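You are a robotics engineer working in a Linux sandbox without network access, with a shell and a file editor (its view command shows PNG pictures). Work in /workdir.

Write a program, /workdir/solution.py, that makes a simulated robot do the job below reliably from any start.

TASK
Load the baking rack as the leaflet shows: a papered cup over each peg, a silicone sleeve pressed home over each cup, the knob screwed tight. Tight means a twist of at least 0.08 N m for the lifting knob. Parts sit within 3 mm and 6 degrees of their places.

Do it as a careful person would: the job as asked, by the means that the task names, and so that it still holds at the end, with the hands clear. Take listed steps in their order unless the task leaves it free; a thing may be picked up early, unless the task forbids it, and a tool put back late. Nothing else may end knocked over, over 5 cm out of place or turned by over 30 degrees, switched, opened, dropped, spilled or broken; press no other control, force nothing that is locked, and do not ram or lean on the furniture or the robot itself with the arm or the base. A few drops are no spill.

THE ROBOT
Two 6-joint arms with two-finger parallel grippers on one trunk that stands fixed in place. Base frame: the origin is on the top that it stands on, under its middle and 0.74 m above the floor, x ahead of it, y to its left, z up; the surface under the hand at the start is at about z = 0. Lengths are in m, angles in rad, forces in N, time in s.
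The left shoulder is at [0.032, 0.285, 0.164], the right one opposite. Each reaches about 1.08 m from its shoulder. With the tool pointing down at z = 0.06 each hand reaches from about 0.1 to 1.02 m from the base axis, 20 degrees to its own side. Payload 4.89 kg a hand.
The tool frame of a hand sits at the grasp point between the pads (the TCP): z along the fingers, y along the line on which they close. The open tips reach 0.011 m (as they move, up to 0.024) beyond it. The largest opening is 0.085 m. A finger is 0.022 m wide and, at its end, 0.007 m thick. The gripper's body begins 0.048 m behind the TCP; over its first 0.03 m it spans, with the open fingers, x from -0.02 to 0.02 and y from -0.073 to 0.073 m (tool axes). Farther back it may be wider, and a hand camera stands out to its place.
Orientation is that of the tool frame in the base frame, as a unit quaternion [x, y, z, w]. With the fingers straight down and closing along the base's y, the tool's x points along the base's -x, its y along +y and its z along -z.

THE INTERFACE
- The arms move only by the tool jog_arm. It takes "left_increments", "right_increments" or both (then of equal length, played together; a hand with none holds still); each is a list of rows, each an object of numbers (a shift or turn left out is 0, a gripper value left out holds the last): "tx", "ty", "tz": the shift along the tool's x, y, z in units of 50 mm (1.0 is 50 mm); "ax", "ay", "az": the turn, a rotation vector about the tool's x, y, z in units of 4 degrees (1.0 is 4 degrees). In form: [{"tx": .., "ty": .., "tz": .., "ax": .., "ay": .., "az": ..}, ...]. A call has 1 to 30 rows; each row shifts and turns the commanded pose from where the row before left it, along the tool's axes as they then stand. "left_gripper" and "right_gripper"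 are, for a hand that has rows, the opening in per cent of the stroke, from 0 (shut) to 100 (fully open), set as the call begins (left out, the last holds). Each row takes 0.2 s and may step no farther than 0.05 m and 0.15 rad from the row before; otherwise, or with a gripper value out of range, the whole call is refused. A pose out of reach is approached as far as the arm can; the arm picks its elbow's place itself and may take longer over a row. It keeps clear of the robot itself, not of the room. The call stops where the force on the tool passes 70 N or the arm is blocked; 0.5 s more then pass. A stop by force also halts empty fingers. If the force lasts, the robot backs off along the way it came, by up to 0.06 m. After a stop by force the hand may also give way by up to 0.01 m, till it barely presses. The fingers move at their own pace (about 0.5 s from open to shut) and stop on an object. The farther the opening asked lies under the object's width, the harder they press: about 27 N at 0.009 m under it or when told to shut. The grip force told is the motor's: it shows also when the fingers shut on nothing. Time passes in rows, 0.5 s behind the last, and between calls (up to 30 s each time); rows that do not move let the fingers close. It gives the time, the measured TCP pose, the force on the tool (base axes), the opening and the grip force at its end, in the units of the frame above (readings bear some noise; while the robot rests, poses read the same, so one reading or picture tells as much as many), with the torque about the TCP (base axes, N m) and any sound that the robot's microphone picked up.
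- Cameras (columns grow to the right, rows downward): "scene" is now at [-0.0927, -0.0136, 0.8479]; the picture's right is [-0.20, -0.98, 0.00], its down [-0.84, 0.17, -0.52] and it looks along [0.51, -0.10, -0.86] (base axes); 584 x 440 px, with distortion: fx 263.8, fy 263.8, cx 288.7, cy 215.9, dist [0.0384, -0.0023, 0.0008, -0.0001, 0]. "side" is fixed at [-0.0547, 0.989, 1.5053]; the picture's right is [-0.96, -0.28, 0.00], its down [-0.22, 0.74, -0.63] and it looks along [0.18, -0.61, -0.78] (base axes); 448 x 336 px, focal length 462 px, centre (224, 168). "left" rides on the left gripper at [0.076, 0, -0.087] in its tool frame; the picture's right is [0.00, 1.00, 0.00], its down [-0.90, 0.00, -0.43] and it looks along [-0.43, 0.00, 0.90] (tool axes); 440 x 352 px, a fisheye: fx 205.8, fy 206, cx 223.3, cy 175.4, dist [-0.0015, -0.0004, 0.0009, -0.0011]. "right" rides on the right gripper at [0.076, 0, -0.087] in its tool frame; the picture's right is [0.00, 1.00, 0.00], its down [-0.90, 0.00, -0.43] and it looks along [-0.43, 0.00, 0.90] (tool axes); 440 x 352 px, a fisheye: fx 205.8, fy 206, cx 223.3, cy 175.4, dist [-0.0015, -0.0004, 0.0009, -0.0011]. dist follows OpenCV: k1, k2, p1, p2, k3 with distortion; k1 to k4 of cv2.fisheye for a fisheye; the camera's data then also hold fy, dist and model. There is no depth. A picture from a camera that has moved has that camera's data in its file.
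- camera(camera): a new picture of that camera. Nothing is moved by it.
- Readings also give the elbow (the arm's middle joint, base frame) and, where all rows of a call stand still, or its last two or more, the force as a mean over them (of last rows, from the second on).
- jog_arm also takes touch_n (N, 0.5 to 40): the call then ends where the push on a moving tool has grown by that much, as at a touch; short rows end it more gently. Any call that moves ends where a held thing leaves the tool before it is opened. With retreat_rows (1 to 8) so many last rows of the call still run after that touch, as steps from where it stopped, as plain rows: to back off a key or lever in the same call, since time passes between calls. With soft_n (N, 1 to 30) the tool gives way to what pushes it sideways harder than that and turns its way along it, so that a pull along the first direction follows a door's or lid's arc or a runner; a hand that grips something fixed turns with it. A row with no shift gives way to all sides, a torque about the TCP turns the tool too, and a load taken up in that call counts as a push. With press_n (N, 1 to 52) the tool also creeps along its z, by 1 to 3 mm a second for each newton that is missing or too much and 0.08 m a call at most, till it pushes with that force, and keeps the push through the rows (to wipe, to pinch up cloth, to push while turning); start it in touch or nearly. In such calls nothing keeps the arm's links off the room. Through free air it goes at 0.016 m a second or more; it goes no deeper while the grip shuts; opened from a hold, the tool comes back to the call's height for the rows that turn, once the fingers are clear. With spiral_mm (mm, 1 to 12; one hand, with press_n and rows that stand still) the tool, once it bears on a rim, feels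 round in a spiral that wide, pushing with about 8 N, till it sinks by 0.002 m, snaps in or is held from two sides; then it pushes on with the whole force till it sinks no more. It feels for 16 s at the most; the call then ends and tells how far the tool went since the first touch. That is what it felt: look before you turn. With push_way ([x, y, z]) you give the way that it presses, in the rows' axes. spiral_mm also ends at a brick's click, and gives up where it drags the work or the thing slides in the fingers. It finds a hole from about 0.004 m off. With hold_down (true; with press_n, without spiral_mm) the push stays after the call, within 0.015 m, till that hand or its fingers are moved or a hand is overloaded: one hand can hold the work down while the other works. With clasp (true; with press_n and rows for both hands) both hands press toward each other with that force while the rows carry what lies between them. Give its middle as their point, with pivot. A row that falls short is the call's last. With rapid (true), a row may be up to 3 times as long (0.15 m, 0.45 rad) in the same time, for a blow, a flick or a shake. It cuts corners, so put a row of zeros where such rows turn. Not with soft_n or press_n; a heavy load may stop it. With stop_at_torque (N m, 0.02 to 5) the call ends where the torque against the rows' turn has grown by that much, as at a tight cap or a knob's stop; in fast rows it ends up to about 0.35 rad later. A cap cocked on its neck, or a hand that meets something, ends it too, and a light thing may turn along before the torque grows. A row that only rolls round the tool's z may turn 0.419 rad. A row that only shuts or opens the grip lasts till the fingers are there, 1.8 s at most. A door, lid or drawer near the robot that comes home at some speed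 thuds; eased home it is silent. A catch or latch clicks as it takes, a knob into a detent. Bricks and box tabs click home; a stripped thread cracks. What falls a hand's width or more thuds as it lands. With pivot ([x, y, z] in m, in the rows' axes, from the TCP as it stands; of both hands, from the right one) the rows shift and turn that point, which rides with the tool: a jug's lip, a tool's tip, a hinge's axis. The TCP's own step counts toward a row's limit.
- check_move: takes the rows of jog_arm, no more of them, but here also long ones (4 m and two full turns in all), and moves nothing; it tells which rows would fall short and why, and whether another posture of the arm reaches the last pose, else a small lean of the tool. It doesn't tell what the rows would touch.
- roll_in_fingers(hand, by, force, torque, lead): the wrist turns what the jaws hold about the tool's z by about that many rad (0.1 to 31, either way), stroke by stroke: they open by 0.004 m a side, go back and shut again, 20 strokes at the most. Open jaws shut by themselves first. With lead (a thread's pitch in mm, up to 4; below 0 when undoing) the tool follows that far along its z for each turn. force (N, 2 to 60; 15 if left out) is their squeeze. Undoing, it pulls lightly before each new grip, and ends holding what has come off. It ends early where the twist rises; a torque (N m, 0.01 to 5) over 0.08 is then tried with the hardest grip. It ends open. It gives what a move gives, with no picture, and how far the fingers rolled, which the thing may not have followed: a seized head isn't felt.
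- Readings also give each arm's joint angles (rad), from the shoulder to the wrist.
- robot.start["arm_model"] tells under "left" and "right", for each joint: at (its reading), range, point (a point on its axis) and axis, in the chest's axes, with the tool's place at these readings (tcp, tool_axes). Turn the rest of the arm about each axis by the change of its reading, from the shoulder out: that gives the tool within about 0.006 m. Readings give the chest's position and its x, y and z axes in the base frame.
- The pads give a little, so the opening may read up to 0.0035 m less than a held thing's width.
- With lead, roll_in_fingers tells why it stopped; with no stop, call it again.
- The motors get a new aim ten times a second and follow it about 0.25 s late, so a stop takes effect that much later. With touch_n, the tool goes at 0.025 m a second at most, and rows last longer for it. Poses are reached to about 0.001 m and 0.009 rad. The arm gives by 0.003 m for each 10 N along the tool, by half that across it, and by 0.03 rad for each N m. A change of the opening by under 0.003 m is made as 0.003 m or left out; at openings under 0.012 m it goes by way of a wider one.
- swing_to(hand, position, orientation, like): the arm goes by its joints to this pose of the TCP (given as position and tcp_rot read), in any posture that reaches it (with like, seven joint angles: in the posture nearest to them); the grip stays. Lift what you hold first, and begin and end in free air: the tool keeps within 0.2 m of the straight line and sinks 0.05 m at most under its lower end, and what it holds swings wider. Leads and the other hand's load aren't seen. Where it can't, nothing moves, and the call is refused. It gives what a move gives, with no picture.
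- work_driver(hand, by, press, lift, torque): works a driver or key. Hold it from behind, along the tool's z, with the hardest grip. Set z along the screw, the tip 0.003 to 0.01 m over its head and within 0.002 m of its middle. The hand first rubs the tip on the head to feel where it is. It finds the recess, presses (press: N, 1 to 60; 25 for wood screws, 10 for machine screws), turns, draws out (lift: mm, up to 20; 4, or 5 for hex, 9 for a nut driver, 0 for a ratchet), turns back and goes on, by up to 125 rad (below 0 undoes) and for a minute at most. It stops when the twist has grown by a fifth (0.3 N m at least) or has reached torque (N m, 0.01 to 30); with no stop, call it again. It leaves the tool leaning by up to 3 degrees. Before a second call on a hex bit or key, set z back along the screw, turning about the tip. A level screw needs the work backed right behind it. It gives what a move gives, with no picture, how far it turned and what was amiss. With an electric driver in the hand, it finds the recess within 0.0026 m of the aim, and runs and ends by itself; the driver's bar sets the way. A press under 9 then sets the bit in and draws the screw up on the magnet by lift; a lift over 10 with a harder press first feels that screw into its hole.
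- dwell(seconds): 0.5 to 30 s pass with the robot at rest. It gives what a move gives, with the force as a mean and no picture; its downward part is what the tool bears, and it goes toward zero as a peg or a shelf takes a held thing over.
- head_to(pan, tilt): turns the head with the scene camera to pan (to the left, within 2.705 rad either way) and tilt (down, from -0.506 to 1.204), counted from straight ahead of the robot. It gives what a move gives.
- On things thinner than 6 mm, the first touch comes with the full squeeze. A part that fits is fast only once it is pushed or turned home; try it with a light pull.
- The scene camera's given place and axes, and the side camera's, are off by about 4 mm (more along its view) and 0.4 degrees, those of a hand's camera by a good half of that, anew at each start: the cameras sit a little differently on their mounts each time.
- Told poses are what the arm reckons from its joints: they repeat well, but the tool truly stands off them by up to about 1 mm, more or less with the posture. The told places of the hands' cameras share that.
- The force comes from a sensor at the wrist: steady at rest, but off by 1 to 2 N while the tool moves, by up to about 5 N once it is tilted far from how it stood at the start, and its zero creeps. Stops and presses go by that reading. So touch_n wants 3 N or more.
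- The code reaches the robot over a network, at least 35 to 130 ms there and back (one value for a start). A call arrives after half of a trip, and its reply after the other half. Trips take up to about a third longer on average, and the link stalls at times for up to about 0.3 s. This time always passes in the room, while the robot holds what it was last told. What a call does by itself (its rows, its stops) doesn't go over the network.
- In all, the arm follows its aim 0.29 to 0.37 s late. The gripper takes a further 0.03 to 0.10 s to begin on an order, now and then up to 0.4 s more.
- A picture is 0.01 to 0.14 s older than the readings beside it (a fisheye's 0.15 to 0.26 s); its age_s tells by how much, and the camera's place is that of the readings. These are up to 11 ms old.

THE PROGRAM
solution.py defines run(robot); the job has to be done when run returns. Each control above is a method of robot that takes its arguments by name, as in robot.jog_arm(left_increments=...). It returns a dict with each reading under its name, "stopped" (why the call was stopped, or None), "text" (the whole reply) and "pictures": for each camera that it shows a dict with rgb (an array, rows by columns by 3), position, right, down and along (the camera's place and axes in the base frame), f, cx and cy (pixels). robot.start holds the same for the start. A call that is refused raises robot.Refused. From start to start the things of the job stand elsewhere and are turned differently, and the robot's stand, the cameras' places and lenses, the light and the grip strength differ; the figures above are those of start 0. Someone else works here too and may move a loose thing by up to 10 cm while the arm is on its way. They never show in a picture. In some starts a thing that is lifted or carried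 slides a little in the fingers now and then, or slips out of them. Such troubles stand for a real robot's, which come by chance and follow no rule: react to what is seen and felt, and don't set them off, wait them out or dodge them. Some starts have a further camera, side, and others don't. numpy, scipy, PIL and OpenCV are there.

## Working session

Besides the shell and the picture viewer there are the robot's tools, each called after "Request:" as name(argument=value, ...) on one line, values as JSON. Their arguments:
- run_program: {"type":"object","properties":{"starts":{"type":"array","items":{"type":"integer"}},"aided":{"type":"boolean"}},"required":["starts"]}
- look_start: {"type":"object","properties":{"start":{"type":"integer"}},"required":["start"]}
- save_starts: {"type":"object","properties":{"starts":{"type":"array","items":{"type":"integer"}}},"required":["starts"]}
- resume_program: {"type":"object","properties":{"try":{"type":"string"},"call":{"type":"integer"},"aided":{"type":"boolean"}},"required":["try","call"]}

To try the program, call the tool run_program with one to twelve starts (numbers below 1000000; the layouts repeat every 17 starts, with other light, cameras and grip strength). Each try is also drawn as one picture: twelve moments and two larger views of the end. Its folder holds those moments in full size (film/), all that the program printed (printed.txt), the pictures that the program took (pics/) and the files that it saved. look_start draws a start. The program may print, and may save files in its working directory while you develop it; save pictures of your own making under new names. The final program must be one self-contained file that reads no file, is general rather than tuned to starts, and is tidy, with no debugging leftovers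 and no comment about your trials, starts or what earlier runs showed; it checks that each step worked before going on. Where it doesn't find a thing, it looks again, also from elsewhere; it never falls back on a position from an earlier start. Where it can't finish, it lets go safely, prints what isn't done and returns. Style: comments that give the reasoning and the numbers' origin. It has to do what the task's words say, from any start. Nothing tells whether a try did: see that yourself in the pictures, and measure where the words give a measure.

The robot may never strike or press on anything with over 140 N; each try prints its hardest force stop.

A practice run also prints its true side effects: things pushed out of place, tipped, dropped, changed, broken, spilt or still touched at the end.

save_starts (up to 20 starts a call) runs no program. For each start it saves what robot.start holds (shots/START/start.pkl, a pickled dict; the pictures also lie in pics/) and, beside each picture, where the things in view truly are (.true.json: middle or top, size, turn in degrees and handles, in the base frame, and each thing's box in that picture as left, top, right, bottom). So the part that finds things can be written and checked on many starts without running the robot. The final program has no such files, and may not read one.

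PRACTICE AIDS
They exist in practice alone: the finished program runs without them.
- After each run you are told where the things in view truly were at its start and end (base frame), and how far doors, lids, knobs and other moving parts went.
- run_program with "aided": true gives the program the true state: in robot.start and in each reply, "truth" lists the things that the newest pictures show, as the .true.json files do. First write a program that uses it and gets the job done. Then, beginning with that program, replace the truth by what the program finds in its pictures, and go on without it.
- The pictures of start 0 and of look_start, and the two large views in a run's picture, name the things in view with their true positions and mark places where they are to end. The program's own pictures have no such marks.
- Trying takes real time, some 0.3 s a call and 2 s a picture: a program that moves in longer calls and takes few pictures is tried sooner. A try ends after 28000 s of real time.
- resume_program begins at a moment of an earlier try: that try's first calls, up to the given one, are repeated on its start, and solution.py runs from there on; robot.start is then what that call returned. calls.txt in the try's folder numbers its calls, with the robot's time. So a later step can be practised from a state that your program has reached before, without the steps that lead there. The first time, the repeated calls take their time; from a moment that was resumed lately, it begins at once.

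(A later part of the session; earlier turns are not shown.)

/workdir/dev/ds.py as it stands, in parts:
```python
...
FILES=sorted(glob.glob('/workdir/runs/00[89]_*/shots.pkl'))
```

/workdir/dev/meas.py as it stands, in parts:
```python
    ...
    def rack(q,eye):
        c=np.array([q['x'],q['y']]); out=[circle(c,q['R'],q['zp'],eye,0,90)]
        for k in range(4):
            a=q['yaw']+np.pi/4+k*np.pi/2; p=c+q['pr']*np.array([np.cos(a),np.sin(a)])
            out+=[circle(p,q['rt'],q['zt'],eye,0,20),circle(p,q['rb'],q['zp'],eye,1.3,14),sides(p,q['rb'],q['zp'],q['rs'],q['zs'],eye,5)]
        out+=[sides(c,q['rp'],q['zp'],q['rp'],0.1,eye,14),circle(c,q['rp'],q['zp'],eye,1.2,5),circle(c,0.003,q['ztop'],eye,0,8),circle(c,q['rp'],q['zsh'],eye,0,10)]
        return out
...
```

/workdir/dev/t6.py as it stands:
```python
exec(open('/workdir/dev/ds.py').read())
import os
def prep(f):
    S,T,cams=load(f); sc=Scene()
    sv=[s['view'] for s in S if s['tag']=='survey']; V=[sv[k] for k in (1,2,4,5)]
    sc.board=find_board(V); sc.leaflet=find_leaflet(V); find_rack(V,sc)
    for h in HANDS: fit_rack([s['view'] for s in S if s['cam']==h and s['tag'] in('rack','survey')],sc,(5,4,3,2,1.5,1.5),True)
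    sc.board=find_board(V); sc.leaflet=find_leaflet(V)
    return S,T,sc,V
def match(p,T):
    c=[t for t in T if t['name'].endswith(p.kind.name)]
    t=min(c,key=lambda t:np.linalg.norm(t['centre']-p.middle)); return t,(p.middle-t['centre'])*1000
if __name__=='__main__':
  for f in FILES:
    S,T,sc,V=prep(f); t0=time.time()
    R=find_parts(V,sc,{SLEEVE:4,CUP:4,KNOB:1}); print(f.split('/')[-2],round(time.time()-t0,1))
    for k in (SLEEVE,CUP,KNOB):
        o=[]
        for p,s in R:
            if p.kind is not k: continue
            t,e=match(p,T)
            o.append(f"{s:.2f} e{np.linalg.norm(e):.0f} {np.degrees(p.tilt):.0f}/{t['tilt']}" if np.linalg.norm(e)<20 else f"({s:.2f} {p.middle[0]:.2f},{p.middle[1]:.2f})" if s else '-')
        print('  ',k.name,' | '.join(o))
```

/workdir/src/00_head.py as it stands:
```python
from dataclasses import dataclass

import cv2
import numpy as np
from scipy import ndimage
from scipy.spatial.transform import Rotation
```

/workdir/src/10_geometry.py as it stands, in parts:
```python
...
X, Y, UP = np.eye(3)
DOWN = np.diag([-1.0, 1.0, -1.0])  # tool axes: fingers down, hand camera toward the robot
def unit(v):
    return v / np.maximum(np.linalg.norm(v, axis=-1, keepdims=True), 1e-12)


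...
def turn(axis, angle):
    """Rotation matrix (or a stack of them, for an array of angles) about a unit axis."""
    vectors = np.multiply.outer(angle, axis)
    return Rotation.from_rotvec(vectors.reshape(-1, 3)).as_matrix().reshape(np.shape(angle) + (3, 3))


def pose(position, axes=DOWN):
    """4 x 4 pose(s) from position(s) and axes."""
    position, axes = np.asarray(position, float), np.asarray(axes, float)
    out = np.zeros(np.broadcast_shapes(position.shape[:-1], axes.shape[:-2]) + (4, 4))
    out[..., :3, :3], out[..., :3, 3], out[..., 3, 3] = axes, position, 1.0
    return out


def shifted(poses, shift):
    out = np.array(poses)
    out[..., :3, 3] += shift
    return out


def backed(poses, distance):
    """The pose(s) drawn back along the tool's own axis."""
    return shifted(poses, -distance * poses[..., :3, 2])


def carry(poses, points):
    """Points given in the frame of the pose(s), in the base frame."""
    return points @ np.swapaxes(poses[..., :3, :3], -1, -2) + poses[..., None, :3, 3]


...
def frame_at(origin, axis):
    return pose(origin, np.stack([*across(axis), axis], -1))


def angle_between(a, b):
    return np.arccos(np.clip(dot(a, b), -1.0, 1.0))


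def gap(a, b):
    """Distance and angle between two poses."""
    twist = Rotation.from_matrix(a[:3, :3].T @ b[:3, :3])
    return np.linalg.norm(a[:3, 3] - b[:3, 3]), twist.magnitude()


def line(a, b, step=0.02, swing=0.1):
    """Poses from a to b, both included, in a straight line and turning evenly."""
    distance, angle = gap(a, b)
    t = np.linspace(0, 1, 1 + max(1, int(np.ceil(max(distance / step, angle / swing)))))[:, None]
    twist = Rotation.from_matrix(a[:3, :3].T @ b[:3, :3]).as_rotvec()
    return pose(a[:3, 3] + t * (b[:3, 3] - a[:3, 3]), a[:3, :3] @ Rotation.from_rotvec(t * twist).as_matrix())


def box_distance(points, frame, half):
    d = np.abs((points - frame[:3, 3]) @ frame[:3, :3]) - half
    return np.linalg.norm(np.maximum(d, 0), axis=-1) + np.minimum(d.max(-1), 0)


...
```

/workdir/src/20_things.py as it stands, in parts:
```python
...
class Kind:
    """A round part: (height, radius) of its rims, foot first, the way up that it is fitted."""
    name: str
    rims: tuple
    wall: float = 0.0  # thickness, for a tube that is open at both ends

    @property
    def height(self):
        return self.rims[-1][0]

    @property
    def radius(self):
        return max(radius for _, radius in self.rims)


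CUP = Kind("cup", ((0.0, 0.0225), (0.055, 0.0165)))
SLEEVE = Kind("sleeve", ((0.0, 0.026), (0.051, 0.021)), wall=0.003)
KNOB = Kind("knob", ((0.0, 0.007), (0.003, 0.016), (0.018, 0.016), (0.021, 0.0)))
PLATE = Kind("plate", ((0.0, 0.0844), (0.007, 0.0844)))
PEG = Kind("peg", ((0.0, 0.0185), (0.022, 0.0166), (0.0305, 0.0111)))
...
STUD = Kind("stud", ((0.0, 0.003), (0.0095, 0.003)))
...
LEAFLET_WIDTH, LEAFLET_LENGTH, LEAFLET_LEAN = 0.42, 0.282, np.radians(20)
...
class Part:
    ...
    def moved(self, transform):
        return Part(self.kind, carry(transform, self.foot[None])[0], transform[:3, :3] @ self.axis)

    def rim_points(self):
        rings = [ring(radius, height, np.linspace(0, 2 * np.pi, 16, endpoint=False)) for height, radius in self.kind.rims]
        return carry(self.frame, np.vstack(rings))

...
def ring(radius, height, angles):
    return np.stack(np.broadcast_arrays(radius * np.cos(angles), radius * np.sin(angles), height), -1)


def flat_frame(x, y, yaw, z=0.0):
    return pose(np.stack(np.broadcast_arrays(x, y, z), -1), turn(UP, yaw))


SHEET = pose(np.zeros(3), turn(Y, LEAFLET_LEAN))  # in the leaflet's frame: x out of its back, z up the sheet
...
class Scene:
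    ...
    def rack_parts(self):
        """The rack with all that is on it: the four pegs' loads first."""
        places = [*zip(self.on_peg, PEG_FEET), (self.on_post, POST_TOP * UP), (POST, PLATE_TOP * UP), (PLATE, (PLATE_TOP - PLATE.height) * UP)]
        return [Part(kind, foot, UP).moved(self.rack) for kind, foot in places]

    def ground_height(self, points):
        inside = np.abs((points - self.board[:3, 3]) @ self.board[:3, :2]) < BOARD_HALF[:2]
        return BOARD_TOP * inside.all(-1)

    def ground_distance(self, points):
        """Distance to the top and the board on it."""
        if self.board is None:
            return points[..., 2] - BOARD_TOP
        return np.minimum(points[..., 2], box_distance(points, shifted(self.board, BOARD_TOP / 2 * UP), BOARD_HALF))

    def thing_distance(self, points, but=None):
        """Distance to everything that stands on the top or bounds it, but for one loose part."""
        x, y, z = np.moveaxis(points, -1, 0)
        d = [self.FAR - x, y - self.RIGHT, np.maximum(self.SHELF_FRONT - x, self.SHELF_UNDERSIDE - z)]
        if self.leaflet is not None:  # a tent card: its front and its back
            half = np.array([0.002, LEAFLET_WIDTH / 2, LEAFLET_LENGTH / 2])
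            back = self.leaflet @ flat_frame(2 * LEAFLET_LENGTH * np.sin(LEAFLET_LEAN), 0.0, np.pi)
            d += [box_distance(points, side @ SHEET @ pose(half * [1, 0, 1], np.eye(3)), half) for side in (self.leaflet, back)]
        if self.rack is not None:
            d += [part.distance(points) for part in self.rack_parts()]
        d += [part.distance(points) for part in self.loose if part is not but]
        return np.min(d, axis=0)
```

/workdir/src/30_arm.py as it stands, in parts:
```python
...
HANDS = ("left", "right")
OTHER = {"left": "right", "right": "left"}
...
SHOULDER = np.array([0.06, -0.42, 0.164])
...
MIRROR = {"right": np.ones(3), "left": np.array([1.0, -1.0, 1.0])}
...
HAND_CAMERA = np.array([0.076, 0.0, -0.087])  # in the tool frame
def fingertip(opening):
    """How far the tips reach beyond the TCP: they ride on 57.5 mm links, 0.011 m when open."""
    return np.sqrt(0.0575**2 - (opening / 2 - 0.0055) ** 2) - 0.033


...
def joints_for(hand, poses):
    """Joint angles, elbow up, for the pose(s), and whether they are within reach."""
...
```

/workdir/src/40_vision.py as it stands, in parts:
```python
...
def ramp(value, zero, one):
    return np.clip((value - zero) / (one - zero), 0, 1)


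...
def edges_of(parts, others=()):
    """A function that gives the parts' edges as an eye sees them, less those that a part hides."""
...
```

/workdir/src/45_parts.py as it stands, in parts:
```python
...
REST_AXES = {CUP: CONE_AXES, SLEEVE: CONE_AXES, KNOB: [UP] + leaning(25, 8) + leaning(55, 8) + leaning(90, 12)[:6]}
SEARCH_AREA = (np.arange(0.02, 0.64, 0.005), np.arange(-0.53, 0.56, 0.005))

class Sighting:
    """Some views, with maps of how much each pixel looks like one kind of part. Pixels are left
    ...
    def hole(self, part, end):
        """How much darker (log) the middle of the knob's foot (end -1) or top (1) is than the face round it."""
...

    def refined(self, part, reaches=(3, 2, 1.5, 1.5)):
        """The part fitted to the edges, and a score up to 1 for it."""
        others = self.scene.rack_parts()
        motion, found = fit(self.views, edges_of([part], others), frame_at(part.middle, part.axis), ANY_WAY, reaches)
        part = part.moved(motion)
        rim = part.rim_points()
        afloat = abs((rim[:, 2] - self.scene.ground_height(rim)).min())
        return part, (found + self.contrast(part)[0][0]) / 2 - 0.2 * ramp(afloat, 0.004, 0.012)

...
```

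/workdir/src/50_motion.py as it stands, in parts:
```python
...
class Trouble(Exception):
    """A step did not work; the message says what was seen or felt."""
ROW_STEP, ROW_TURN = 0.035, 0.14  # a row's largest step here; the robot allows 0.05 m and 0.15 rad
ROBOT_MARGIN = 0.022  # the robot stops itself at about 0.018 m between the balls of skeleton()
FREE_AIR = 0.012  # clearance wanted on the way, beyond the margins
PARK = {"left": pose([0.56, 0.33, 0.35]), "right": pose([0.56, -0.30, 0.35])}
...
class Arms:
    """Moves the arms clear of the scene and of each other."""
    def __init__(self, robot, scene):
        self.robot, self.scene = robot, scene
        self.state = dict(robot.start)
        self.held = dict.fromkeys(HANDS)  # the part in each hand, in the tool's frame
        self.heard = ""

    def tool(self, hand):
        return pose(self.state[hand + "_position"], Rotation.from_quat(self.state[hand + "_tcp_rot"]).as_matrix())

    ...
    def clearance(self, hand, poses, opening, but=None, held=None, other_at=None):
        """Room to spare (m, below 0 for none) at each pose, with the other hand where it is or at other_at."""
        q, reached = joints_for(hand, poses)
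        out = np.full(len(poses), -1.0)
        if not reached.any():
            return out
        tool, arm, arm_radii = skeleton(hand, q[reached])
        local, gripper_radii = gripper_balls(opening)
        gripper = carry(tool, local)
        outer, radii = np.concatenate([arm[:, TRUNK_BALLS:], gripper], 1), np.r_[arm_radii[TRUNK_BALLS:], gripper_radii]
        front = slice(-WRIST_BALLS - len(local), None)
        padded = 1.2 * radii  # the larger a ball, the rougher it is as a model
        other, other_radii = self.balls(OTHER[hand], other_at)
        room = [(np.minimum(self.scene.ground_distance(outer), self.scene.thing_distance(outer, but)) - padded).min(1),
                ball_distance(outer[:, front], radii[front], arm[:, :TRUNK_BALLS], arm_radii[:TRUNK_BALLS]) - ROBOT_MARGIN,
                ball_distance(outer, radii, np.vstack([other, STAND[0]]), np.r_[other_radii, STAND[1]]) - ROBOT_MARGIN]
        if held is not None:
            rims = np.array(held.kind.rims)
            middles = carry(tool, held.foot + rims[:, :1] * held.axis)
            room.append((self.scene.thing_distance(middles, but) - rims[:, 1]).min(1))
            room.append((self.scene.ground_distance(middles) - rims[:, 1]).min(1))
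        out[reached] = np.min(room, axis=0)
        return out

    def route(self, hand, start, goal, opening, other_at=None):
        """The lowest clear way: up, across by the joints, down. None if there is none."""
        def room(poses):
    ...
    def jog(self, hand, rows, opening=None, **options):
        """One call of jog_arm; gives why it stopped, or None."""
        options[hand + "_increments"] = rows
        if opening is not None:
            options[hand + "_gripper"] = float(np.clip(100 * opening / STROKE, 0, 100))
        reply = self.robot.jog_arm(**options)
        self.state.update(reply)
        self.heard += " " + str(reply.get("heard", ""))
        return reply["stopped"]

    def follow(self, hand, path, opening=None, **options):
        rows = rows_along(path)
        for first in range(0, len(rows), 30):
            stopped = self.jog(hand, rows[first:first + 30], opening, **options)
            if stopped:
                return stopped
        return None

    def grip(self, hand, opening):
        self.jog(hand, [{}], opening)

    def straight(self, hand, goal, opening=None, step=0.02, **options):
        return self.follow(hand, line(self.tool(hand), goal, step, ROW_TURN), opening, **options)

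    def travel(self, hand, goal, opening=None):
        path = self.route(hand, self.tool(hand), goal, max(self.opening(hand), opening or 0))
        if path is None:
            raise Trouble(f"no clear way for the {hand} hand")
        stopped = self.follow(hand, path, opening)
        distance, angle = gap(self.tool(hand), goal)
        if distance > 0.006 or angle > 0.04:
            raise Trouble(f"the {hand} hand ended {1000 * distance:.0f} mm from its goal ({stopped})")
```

View /workdir/v/a.png

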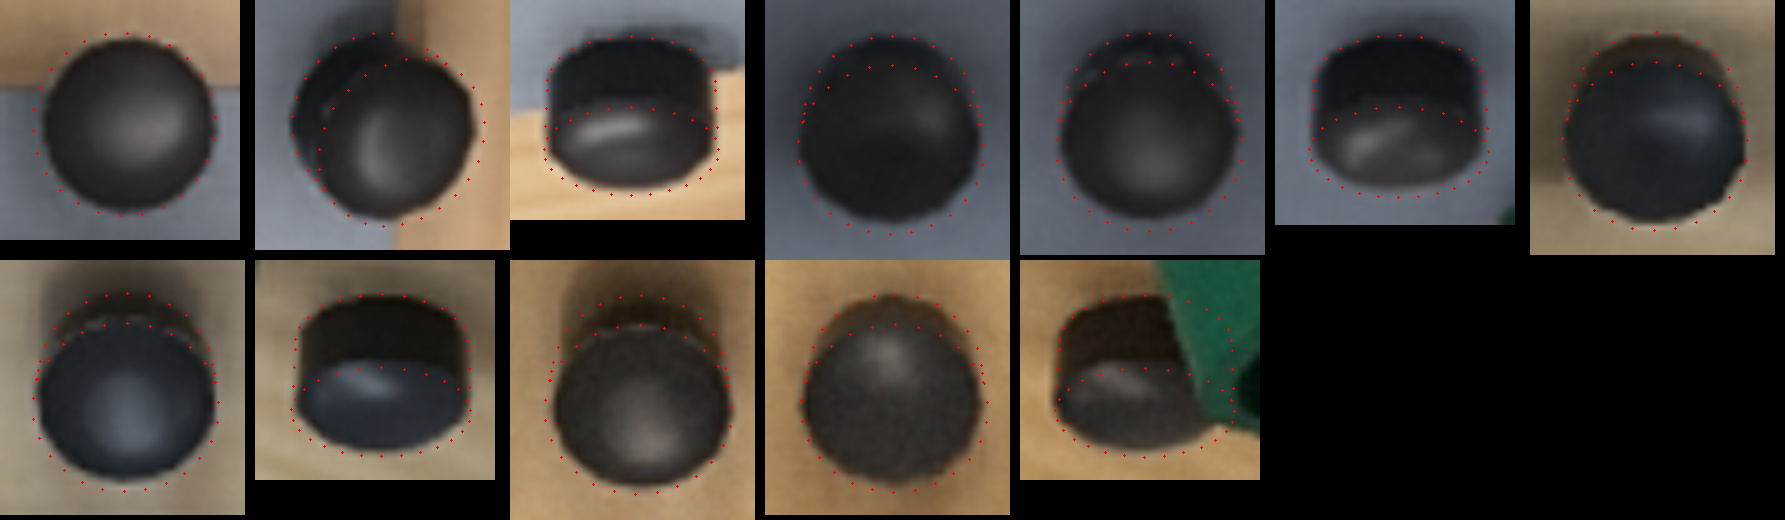

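```bash
cd /workdir && python - <<'E'
s=open('src/20_things.py').read()
s=s.replace('((0.0, 0.0225), (0.055, 0.0165))','((0.0, 0.0227), (0.055, 0.0163))')
s=s.replace('((0.0, 0.026), (0.051, 0.021)), wall=0.003','((0.0, 0.0259), (0.051, 0.0206)), wall=0.0035')
s=s.replace('((0.0, 0.007), (0.003, 0.016), (0.018, 0.016), (0.021, 0.0))','((0.0, 0.007), (0.003, 0.0156), (0.016, 0.0156), (0.021, 0.0))')
old=s[s.index("    def thing_distance"):]
new='''    def thing_distance(self, points, but=None):
        """Distance to everything that stands on the top or bounds it, but for what is at one part's place."""
        x, y, z = np.moveaxis(points, -1, 0)
        d = [self.FAR - x, y - self.RIGHT, np.maximum(self.SHELF_FRONT - x, self.SHELF_UNDERSIDE - z)]
        if self.leaflet is None:  # it could be anywhere behind the board
            d.append(np.maximum(0.40 - x, z - LEAFLET_LENGTH * np.cos(LEAFLET_LEAN)))
        else:  # a tent card: its front and its back
            half = np.array([0.002, LEAFLET_WIDTH / 2, LEAFLET_LENGTH / 2])
            back = self.leaflet @ flat_frame(2 * LEAFLET_LENGTH * np.sin(LEAFLET_LEAN), 0.0, np.pi)
            d += [box_distance(points, side @ SHEET @ pose(half * [1, 0, 1], np.eye(3)), half) for side in (self.leaflet, back)]
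        parts = self.loose + (self.rack_parts() if self.rack is not None else [])
        d += [part.distance(points) for part in parts if but is None or np.linalg.norm(part.middle - but.middle) > 0.02]
        return np.min(d, axis=0)

    def resting(self, kind, axis, places):
        """The middles that a part with this axis has when it rests on the ground at these places."""
        rim, places = Part(kind, -axis * kind.height / 2, axis).rim_points(), places * [1, 1, 0]
        return places + (self.ground_height(places[..., None, :] + rim) - rim[:, 2]).max(-1)[..., None] * UP
'''
s=s.replace(old,new)
s=s.replace('''    @property
    def middle(self):''','''    @classmethod
    def about(cls, kind, middle, axis):
        return cls(kind, middle - axis * kind.height / 2, axis)

    @property
    def middle(self):''')
s=s.replace("Part(kind, -axis * kind.height / 2, axis).rim_points()","Part.about(kind, np.zeros(3), axis).rim_points()")
open('src/20_things.py','w').write(s)

s=open('src/45_parts.py').read()
s=s[:s.index("    def refined(self")]+'''    def refined(self, part, spread=ANY_WAY):
        """The part fitted to the edges, and a score up to 1 for it."""
        edges = edges_of([part], self.scene.rack_parts())
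        motion, found = fit(self.views, edges, frame_at(part.middle, part.axis), spread, (3, 2, 1.5, 1.5))
        part = part.moved(motion)
        afloat = np.linalg.norm(self.scene.resting(self.kind, part.axis, part.middle) - part.middle)
        return part, (found + self.contrast(part)[0][0]) / 2 - 0.2 * ramp(afloat, 0.004, 0.012)

    def best_at(self, spot):
        """Tries all the ways to rest round a spot and fits the best few. Gives the part and its score."""
        steps = np.arange(-0.015, 0.016, 0.003)
        places = spot + np.array([(x, y, 0) for x in steps for y in steps])
        guesses = []
        for axis in REST_AXES[self.kind]:
            middles = self.scene.resting(self.kind, axis, places)
            contrast, _ = self.contrast(Part.about(self.kind, spot, axis), middles)
            guesses.append((Part.about(self.kind, middles[contrast.argmax()], axis), contrast.max()))
        guesses.sort(key=lambda guess: -guess[1])
        if guesses[0][1] < 0.3:
            return guesses[0][0], 0.0
        part, score = max((self.refined(part) for part, _ in guesses[:4]), key=lambda result: result[1])
        if self.kind is KNOB and ((self.hole(part, 1) or 0) > HOLE or (self.hole(part, -1) or 1) < HOLE):
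            part, score = self.refined(Part.about(KNOB, part.middle, -part.axis))
        if abs(part.axis[2]) > np.cos(LEAST_TILT[self.kind]):
            axis = np.sign(part.axis[2]) * UP
            middles = self.scene.resting(self.kind, axis, part.middle + ring(0.003, 0.0, np.arange(4) * np.pi / 2))
            height = middles[np.abs(middles[:, 2] - part.middle[2]).argmin(), 2]  # at the board's edge: on or off it
            if abs(height - part.middle[2]) < 0.006:
                part, _ = self.refined(Part.about(self.kind, np.r_[part.middle[:2], height], axis), SLIDE)
        return part, score


def find_parts(views, scene, wanted):
    """The loose parts, as many of each kind as wanted at the most, the surest first."""
    candidates, parts = [], []
    for kind, count in wanted.items():
        sighting = Sighting(views, scene, kind)
        candidates += [sighting.best_at(spot) for spot in sighting.spots(count + 4 if count else 0)]
    for part, score in sorted(candidates, key=lambda candidate: -candidate[1]):
        apart = all(other.distance(part.middle) > 0.008 for other in parts)
        if score > SEEN and apart and sum(other.kind is part.kind for other in parts) < wanted[part.kind]:
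            parts.append(part)
            part.score = score
    return parts
'''
s=s.replace("SEARCH_AREA =","""# Less tilt than this is none: with one side on the 11 mm board, a part leans by 12 degrees or more, the knob by 20.
LEAST_TILT = {CUP: np.radians(7), SLEEVE: np.radians(7), KNOB: np.radians(12)}
SEEN = 0.5  # a true part scores about 0.6 to 0.9
HOLE = 0.3  # the knob's hole is darker by about 0.9; the middle of its dome is not darker at all
SEARCH_AREA =""")
open('src/45_parts.py','w').write(s)

s=open('src/50_motion.py').read()
s=s.replace("np.minimum(self.scene.ground_distance(outer), self.scene.thing_distance(outer, but))","np.minimum(self.scene.ground_distance(outer) + GROUND_BONUS, self.scene.thing_distance(outer, but))")
s=s.replace("FREE_AIR =","GROUND_BONUS = 0.003  # the ground's height is known that much better than where things stand\nFREE_AIR =")
s=s.replace('''        self.heard = ""
''','''        self.heard = ""
        self.shunned = {hand: [] for hand in HANDS}  # poses that the arm did not get to
''')
s=s.replace('''        out[reached] = np.min(room, axis=0)
''','''        out[reached] = np.min(room, axis=0)
        for shunned in self.shunned[hand]:
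            near = np.linalg.norm(poses[:, :3, 3] - shunned[:3, 3], axis=1) < 0.03
            out[near & (np.abs(poses[:, :3, :3] - shunned[:3, :3]).max((1, 2)) < 0.3)] = -1.0
''')
s=s[:s.index("    def grip(self")]+'''    def grip(self, hand, opening):
        self.jog(hand, [{}], opening)

    def rest(self, seconds=0.5):
        self.state.update(self.robot.dwell(seconds=seconds))

    def straight(self, hand, goal, opening=None, step=0.02, **options):
        return self.follow(hand, line(self.tool(hand), goal, step, ROW_TURN), opening, **options)

    def check_arrival(self, hand, goal, stopped):
        distance, angle = gap(self.tool(hand), goal)
        if distance > 0.006 or angle > 0.04:
            self.shunned[hand].append(goal)
            raise Trouble(f"the {hand} hand ended {1000 * distance:.0f} mm from its goal ({stopped})")

    def travel(self, hand, goal, opening=None):
        """Takes a hand to a pose through free air, having parked the other one."""
        other = OTHER[hand]
        if goal is not PARK[hand] and gap(self.tool(other), PARK[other])[0] > 0.01:
            self.travel(other, PARK[other])
        path = self.route(hand, self.tool(hand), goal, max(self.opening(hand), opening or 0))
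        if path is None:
            self.shunned[hand].append(goal)
            raise Trouble(f"no clear way for the {hand} hand")
        self.check_arrival(hand, goal, self.follow(hand, path, opening))
'''
s=s.replace('''        self.heard += " " + str(reply.get("heard", ""))
''','''        self.heard += " " + str(reply.get("heard", ""))
        if self.held[hand] is not None and "left the tool" in (reply["stopped"] or ""):
            name, self.held[hand] = self.held[hand].kind.name, None
            raise Trouble(f"the {name} slipped out of the {hand} hand")
''')
open('src/50_motion.py','w').write(s)
E
grep -rh "left the\|leaves the" runs/*/printed.txt runs/*/calls.txt | head -3; grep -rh "stopped\|touch" runs/007_start4/printed.txt | cut -c1-260 | head -12
cat > src/60_plan.py <<'E'


# ------------------------------------------------------------------ choosing how to take a part

@dataclass(eq=False)
class Grip:
    kind: Kind
    tool: np.ndarray  # the tool's pose in the part's frame
    width: float  # about what the opening reads when it holds
    opening: float  # to come in and go out with
    fits: bool  # whether the part can go on the rack in this grip

    @property
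    def held(self):
        return Part(self.kind, np.zeros(3), UP).moved(np.linalg.inv(self.tool))

    @property
    def pitch(self):
        return angle_between(self.tool[:3, 2], -UP)


def round_grips(kind, height, width, opening, depths, fitting):
    """Grips round a part: for each pitch (degrees from its top) the fingertips go that deep
    past the point of its axis at this height. Those up to the fitting pitch will do for the rack."""
    return [Grip(kind, backed(pose(height * UP, turn(Y, np.radians(side * pitch)) @ DOWN), fingertip(width) - depth), width, opening, pitch <= fitting)
            for pitch, depth in depths for side in ((1, -1) if pitch else (1,))]


def wall_grip(side):
    """One finger in the sleeve, the pads parallel to its wall and 14 mm down it."""
    tips = pose([0, side * 0.0191, SLEEVE.height - 0.014], turn(X, side * np.radians(5.6)) @ DOWN)
    return Grip(SLEEVE, backed(tips, fingertip(0.006)), 0.006, 0.028, True)


# The best come first. A sleeve squashes when gripped round, so it is only put upright that way. The
# knob goes on its thread only straight from standing flat, and is gripped so that the pads' corners clear the ground.
CONE_DEPTHS = [(pitch, 0.007) for pitch in (0, 15, 30, 45, 55, 75, 96, 115, 135)]
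GRIPS = {
    CUP: round_grips(CUP, 0.032, 0.039, 0.062, CONE_DEPTHS, 55),
    SLEEVE: [wall_grip(1), wall_grip(-1)] + round_grips(SLEEVE, 0.030, 0.022, 0.070, CONE_DEPTHS, -1),
    KNOB: round_grips(KNOB, 0.0095, 0.032, 0.050, [(0, 0.005), (0, 0.002), (15, 0.003), (30, 0.002), (45, 0), (90, 0.005), (135, 0.001)], 0),
}
SLEEVE_PRESS = round_grips(SLEEVE, 0.035, 0.044, 0.060, [(0, 0.0)], 0)[0]  # with a cup inside, a sleeve does not squash
ON_SIDE = {CUP: np.radians(96.5), SLEEVE: np.radians(96), KNOB: np.radians(90)}  # a lying part's tilt
MOST_LEAN = np.radians(56)  # of the tool; lower down, the gripper's body meets the ground
STAND_OFF = 0.075  # from the last look to the grip, along the tool
TURNS = flat_frame(0.0, 0.0, np.radians(np.arange(0, 360, 15)))


@dataclass(eq=False)
class Plan:
    hand: str
    grip: Grip
    pick: np.ndarray  # the tool's poses
    place: np.ndarray
    seat: int | None  # which of rack_parts() the part goes over; None for a spot on the board


def aligned(tool, held, goal):
    """The tool's pose, turned as little as can be from this one, that puts the held part at the goal."""
    axis = tool[:3, :3] @ held.axis
    axes = turn(unit(np.cross(axis, goal.axis)), angle_between(axis, goal.axis)) @ tool[:3, :3]
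    return pose(goal.foot - axes @ held.foot, axes)


class Planner:
    """Parts are round, so the hand's turn about a part is free both where it takes it and where it puts it."""

    def __init__(self, arms, scene):
        self.arms, self.scene = arms, scene
        self.need = 0.004  # clearance asked for

    def ranked(self, hand, poses, stages, but):
        """The poses whose stages, each (poses, opening), are all clear, with their costs, the cheapest first.
        Cheap is: upright, jaws level, with room to spare, and near the arm's present posture."""
        lean = angle_between(poses[:, :3, 2], -UP)
        room = np.where(lean < MOST_LEAN, 1.0, -1.0)
        for stage, opening in stages:
            left = room > self.need
            if left.any():
                room[left] = np.minimum(room[left], self.arms.clearance(hand, stage[left], opening, but, other_at=PARK[OTHER[hand]]))
        travel = np.abs(joints_for(hand, poses)[0] - joints_for(hand, self.arms.tool(hand))[0]).sum(1)
        cost = 0.5 * lean + np.abs(poses[:, 2, 1]) + 0.1 * travel - 40 * np.minimum(room, 0.025)
        return [(cost[k], poses[k]) for k in np.argsort(cost) if room[k] > self.need]

    def picks(self, hand, part, grip):
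        level = unit(np.cross(UP, part.axis)) if abs(part.axis[2]) < 0.9999 else Y
        poses = pose(part.foot, np.c_[np.cross(level, part.axis), level, part.axis]) @ TURNS @ grip.tool
        stages = [(backed(poses, k * STAND_OFF / 3), grip.opening) for k in range(4)]
        return self.ranked(hand, poses, stages + [(poses, grip.width), (shifted(poses, 0.04 * UP), grip.width)], part)

    def places(self, hand, grip, goal, rise):
        """Ways to put the part at the goal, coming down from this much higher, turned about the upright as suits."""
        middle = pose(goal.middle, np.eye(3))
        poses = middle @ TURNS @ np.linalg.inv(middle) @ aligned(pose(np.zeros(3)), grip.held, goal)
        stages = [(shifted(poses, k * rise / 2 * UP), grip.width) for k in range(3)]
        return self.ranked(hand, poses, stages + [(backed(poses, k * STAND_OFF / 2), grip.opening) for k in range(3)], goal)

    def seats(self, kind):
        """What a part of this kind can go over next, by its number in rack_parts()."""
        under = {CUP: PEG, SLEEVE: CUP, KNOB: STUD}[kind]
        return {seat: part for seat, part in enumerate(self.scene.rack_parts()) if part.kind is under}

    def to_rack(self, hand, grip, part):
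        ways = []
        for seat, under in self.seats(part.kind).items():
            far = np.linalg.norm(under.foot - part.foot)
            ways += [(cost + 5 * far, place, seat) for cost, place in self.places(hand, grip, Part(part.kind, under.foot, UP), under.kind.height + 0.02)[:1]]
        return min(ways, key=lambda way: way[0], default=None)

    def free_spots(self, near):
        """A few roomy spots on the board, well apart, those near this part and the rack first."""
        x, y = np.meshgrid(np.arange(-0.08, 0.081, 0.02), np.arange(-0.28, 0.281, 0.02))
        spots = carry(self.scene.board, np.c_[x.ravel(), y.ravel(), np.full(x.size, 0.02)])
        room = self.scene.thing_distance(spots, near)
        cost = np.linalg.norm(spots - near.middle, axis=1) + np.linalg.norm(spots - self.scene.rack[:3, 3], axis=1) - 6 * np.minimum(room, 0.07)
        chosen = []
        for k in np.argsort(cost):
            if room[k] > 0.04 and all(np.linalg.norm(spots[k] - spot) > 0.05 for spot in chosen):
                chosen.append(spots[k])
        return chosen[:8]

    def to_board(self, hand, grip, part, tilt):
        """A way to set the part down at this tilt such that a better grip is to be had there."""
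        ahead = np.copysign(np.sin(tilt), (DOWN @ grip.held.axis)[0])
        axis = np.array([ahead, 0.0, np.cos(tilt)])
        better = [g for g in GRIPS[part.kind] if (g.pitch < np.radians(46) if tilt else g.fits and g.pitch < 0.2)]
        others = [other for other in self.scene.loose if other is not part]
        loose, self.scene.loose = self.scene.loose, others
        try:
            for spot in self.free_spots(part):
                goal = Part.about(part.kind, self.scene.resting(part.kind, axis, spot), axis)
                for cost, place in self.places(hand, grip, goal, 0.04)[:None if tilt else 1]:
                    if any(self.picks(hand, grip.held.moved(place), g) for g in better):
                        return cost, place, None
        finally:
            self.scene.loose = loose
        return None

    def plan(self, part):
        """Straight to the rack if that can be done, else upright on the board, else on its side there."""
        direct = [grip for grip in GRIPS[part.kind] if grip.fits and not (part.kind is KNOB and part.tilt > 1e-3)]
        choices = [(grip, None) for grip in direct]
        choices += [(grip, 0.0) for grip in GRIPS[part.kind] if grip.pitch < MOST_LEAN]
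        choices += [(grip, ON_SIDE[part.kind]) for grip in GRIPS[part.kind] if grip.pitch > MOST_LEAN]
        for self.need in (0.004, 0.0):
            # Grips that differ only in the side from which they come are weighed against each other.
            for _, group in itertools.groupby(choices, lambda choice: (round(choice[0].tool[2, 3], 4), choice[1])):
                plans = []
                for (grip, tilt), hand in itertools.product(group, HANDS):
                    for cost, pick in self.picks(hand, part, grip)[:1]:
                        way = self.to_rack(hand, grip, part) if tilt is None else self.to_board(hand, grip, part, tilt)
                        reach = np.linalg.norm(SHOULDER * MIRROR[hand] - part.middle)
                        plans += [(cost + way[0] + 2 * reach, Plan(hand, grip, pick, *way[1:]))] if way else []
                if plans:
                    return min(plans, key=lambda plan: plan[0])[1]
        raise Trouble(f"no way to take the {part.kind.name} at {np.round(part.middle[:2], 2)}")

    def viewpoint(self, hand, target, opening, unlike):
        """A pose from which the hand camera sees the target closely, and from another side than these poses do."""
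        axes = np.concatenate([TURNS[::2, :3, :3] @ turn(Y, pitch) @ DOWN for pitch in (0.0, -0.3, 0.4)])
        poses = np.concatenate([backed(pose(target, axes), distance) for distance in (0.10, 0.15)])
        sight = unit(carry(poses, HAND_CAMERA[None])[:, 0] - target)
        apart = np.min([angle_between(sight, unit(carry(other, HAND_CAMERA[None])[0] - target)) for other in unlike], axis=0)
        room = self.arms.clearance(hand, poses, opening, other_at=PARK[OTHER[hand]])
        travel = np.abs(joints_for(hand, poses)[0] - joints_for(hand, unlike[-1])[0]).sum(1)
        far = np.linalg.norm(poses[:, :3, 3] - target, axis=1)
        cost = np.where(room > 0.008, 0.2 * travel + 4 * far - 4 * np.minimum(apart, 0.6), np.inf)
        if cost.min() == np.inf:
            raise Trouble(f"the {hand} hand has no room to look at {np.round(target[:2], 2)}")
        return poses[cost.argmin()]
E
sed -i 's/^from dataclasses import dataclass/import itertools\nfrom dataclasses import dataclass/' src/00_head.py
cat > dev/t11.py <<'E'
__name__='x'; exec(open('/workdir/dev/t6.py').read())
exec(open('src/50_motion.py').read()+open('src/60_plan.py').read())
class R: start={}
for h in HANDS: R.start.update({h+'_position':PARK[h][:3,3],h+'_tcp_rot':[0,1,0,0],h+'_opening':.085})
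for f in FILES:
    S,T,sc,V=prep(f); sc.loose=find_parts(V,sc,{SLEEVE:4,CUP:4,KNOB:1}); A=Arms(R,sc); P=Planner(A,sc)
    print(f.split('/')[-2],len(sc.loose))
    for p in sorted(sc.loose,key=lambda p:p.kind.name):
        t,e=match(p,T); sc.on_peg=[{CUP:PEG,SLEEVE:CUP,KNOB:SLEEVE}[p.kind]]*4; t0=time.time()
        try:
            pl=P.plan(p); d=f"{pl.hand} pitch {np.degrees(pl.grip.pitch):.0f} seat {pl.seat} need {P.need} lean {np.degrees(angle_between(pl.pick[:3,2],-UP)):.0f}"
            plain=pl.seat is not None and pl.grip.pitch<.2 and P.need>0 and (pl.hand=='left')==(p.middle[1]>0)
        except Trouble as x: d=str(x); plain=False
        if not plain or np.linalg.norm(e)>5 or abs(np.degrees(p.tilt)-t['tilt'])>5 or p.score<.6: print(f"   {p.kind.name} {p.score:.2f} {p.middle.round(2)} e{np.linalg.norm(e):.0f} {np.degrees(p.tilt):.0f}/{t['tilt']}",d,round(time.time()-t0,1))
E
python dev/t11.py
```

```text
go right [0.3482 0.0382 0.12  ] err [  0.3  -2.9 -18.8] [-1.2526 -0.2707  0.178 ] F [0.1, -0.2, -0.3] op 0.037 0.1 stopped in row 1 (right hand): the held thing left the tool; the commanded pose is now the measured one t 46.7
go right [0.31 0.   0.12] err [-0.2  0.4 14.3] [ 0.2581  0.2544 -0.052 ] F [-0.8, 3.1, 0.3] op 0.032 42.8 stopped in row 8 (right hand): the force on the tool changed by as much as was asked; the commanded pose now lies on the row's line, as far along as the t
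   X {'stopped in row 10 (right hand)': 'the torque grew by the amount asked; the commanded pose is now the measured one'}
9 148.0 [0.3101 0.0002 0.08  ] stopped in row 10 (right hand): the torque grew by the amount asked; the commanded pose is now the measured one [0.5, 0.4, -0.4] [0.02, 0.03, -0.13] 0.0333 0.742
   X {'stopped in row 4 (right hand)': 'the torque grew by the amount asked; the commanded pose is now the measured one'}
0 150.1 [0.3103 0.0003 0.08  ] stopped in row 4 (right hand): the torque grew by the amount asked; the commanded pose is now the measured one [-0.6, -1.1, 0.6] [0.15, -0.09, -0.11] 0.0333 0.806
008_start9 9
   cup 0.67 [0.15 0.2  0.02] e2 99/96 left pitch 96 seat None need 0.004 lean 15 0.2
   knob 0.75 [ 0.15 -0.11  0.01] e1 180/180 right pitch 135 seat None need 0.004 lean 45 0.6
   sleeve 0.68 [ 0.26 -0.35  0.03] e3 17/17 right pitch 15 seat None need 0.004 lean 8 0.2
   sleeve 0.58 [ 0.46 -0.18  0.03] e3 0/0 right pitch 6 seat 3 need 0.004 lean 6 0.4
009_start11 9
   cup 0.64 [0.4  0.11 0.02] e2 96/96 left pitch 96 seat None need 0.004 lean 0 0.2
   knob 0.88 [ 0.15 -0.21  0.02] e1 28/0 right pitch 0 seat None need 0.004 lean 28 0.1
   sleeve 0.77 [ 0.17 -0.33  0.04] e2 0/0 left pitch 15 seat None need 0.004 lean 15 0.1
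009_start13 9
   cup 0.78 [0.18 0.36 0.03] e3 17/19 left pitch 45 seat 1 need 0.004 lean 28 0.2
   sleeve 0.71 [ 0.18 -0.03  0.03] e1 19/18 right pitch 15 seat None need 0.004 lean 10 0.4
   sleeve 0.68 [ 0.22 -0.24  0.03] e4 22/22 right pitch 15 seat None need 0.004 lean 15 0.4
009_start15 8
   cup 0.67 [0.15 0.23 0.01] e4 98/96 left pitch 135 seat None need 0.004 lean 37 0.2
   knob 0.73 [ 0.44 -0.17  0.01] e6 23/22 right pitch 30 seat None need 0.004 lean 7 0.2
   sleeve 0.60 [ 0.41 -0.28  0.03] e7 3/0 right pitch 6 seat 3 need 0.004 lean 4 0.2
   sleeve 0.58 [ 0.17 -0.17  0.03] e2 16/15 left pitch 15 seat None need 0.004 lean 4 0.2
009_start16 9
   cup 0.76 [0.47 0.3  0.02] e2 96/96 left pitch 96 seat None need 0.004 lean 0 0.7
   sleeve 0.85 [ 0.24 -0.2   0.04] e1 0/0 left pitch 6 seat 3 need 0.004 lean 6 0.2
009_start2 9
   cup 0.63 [0.47 0.25 0.03] e3 59/62 left pitch 55 seat 0 need 0.004 lean 4 0.2
   knob 0.67 [ 0.32 -0.34  0.01] e4 31/26 right pitch 30 seat None need 0.0 lean 1 0.3
   sleeve 0.68 [ 0.21 -0.21  0.04] e2 0/0 left pitch 6 seat 2 need 0.004 lean 6 0.2
009_start3 9
   cup 0.70 [0.1  0.28 0.02] e1 94/96 left pitch 115 seat None need 0.004 lean 25 0.2
   knob 0.83 [ 0.21 -0.19  0.02] e1 0/0 left pitch 0 seat 4 need 0.004 lean 0 0.0
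   sleeve 0.65 [ 0.17 -0.04  0.04] e1 0/0 left pitch 6 seat 2 need 0.004 lean 6 0.4
009_start6 9
   cup 0.67 [0.11 0.19 0.02] e3 100/96 left pitch 45 seat 1 need 0.004 lean 55 0.1
   knob 0.86 [ 0.27 -0.39  0.01] e1 0/0 right pitch 15 seat None need 0.004 lean 15 0.2
   sleeve 0.85 [ 0.35 -0.36  0.03] e1 13/13 right pitch 15 seat None need 0.004 lean 2 0.3
   sleeve 0.84 [ 0.24 -0.19  0.04] e1 0/0 left pitch 6 seat 3 need 0.004 lean 6 0.2
   sleeve 0.82 [ 0.13 -0.23  0.03] e2 17/17 right pitch 45 seat None need 0.004 lean 39 0.2
009_start7 9
   cup 0.72 [ 0.24 -0.17  0.04] e1 0/0 left pitch 0 seat 2 need 0.004 lean 0 0.1
   cup 0.71 [0.22 0.32 0.04] e1 0/0 left pitch 15 seat 0 need 0.004 lean 15 0.4
   cup 0.59 [0.42 0.14 0.04] e3 0/0 left pitch 0 seat 0 need 0.004 lean 0 0.2
   knob 0.68 [ 0.27 -0.36  0.01] e2 16/0 left pitch 0 seat None need 0.004 lean 16 0.1
   sleeve 0.62 [ 0.18 -0.29  0.04] e3 24/23 left pitch 30 seat None need 0.004 lean 6 0.1
```

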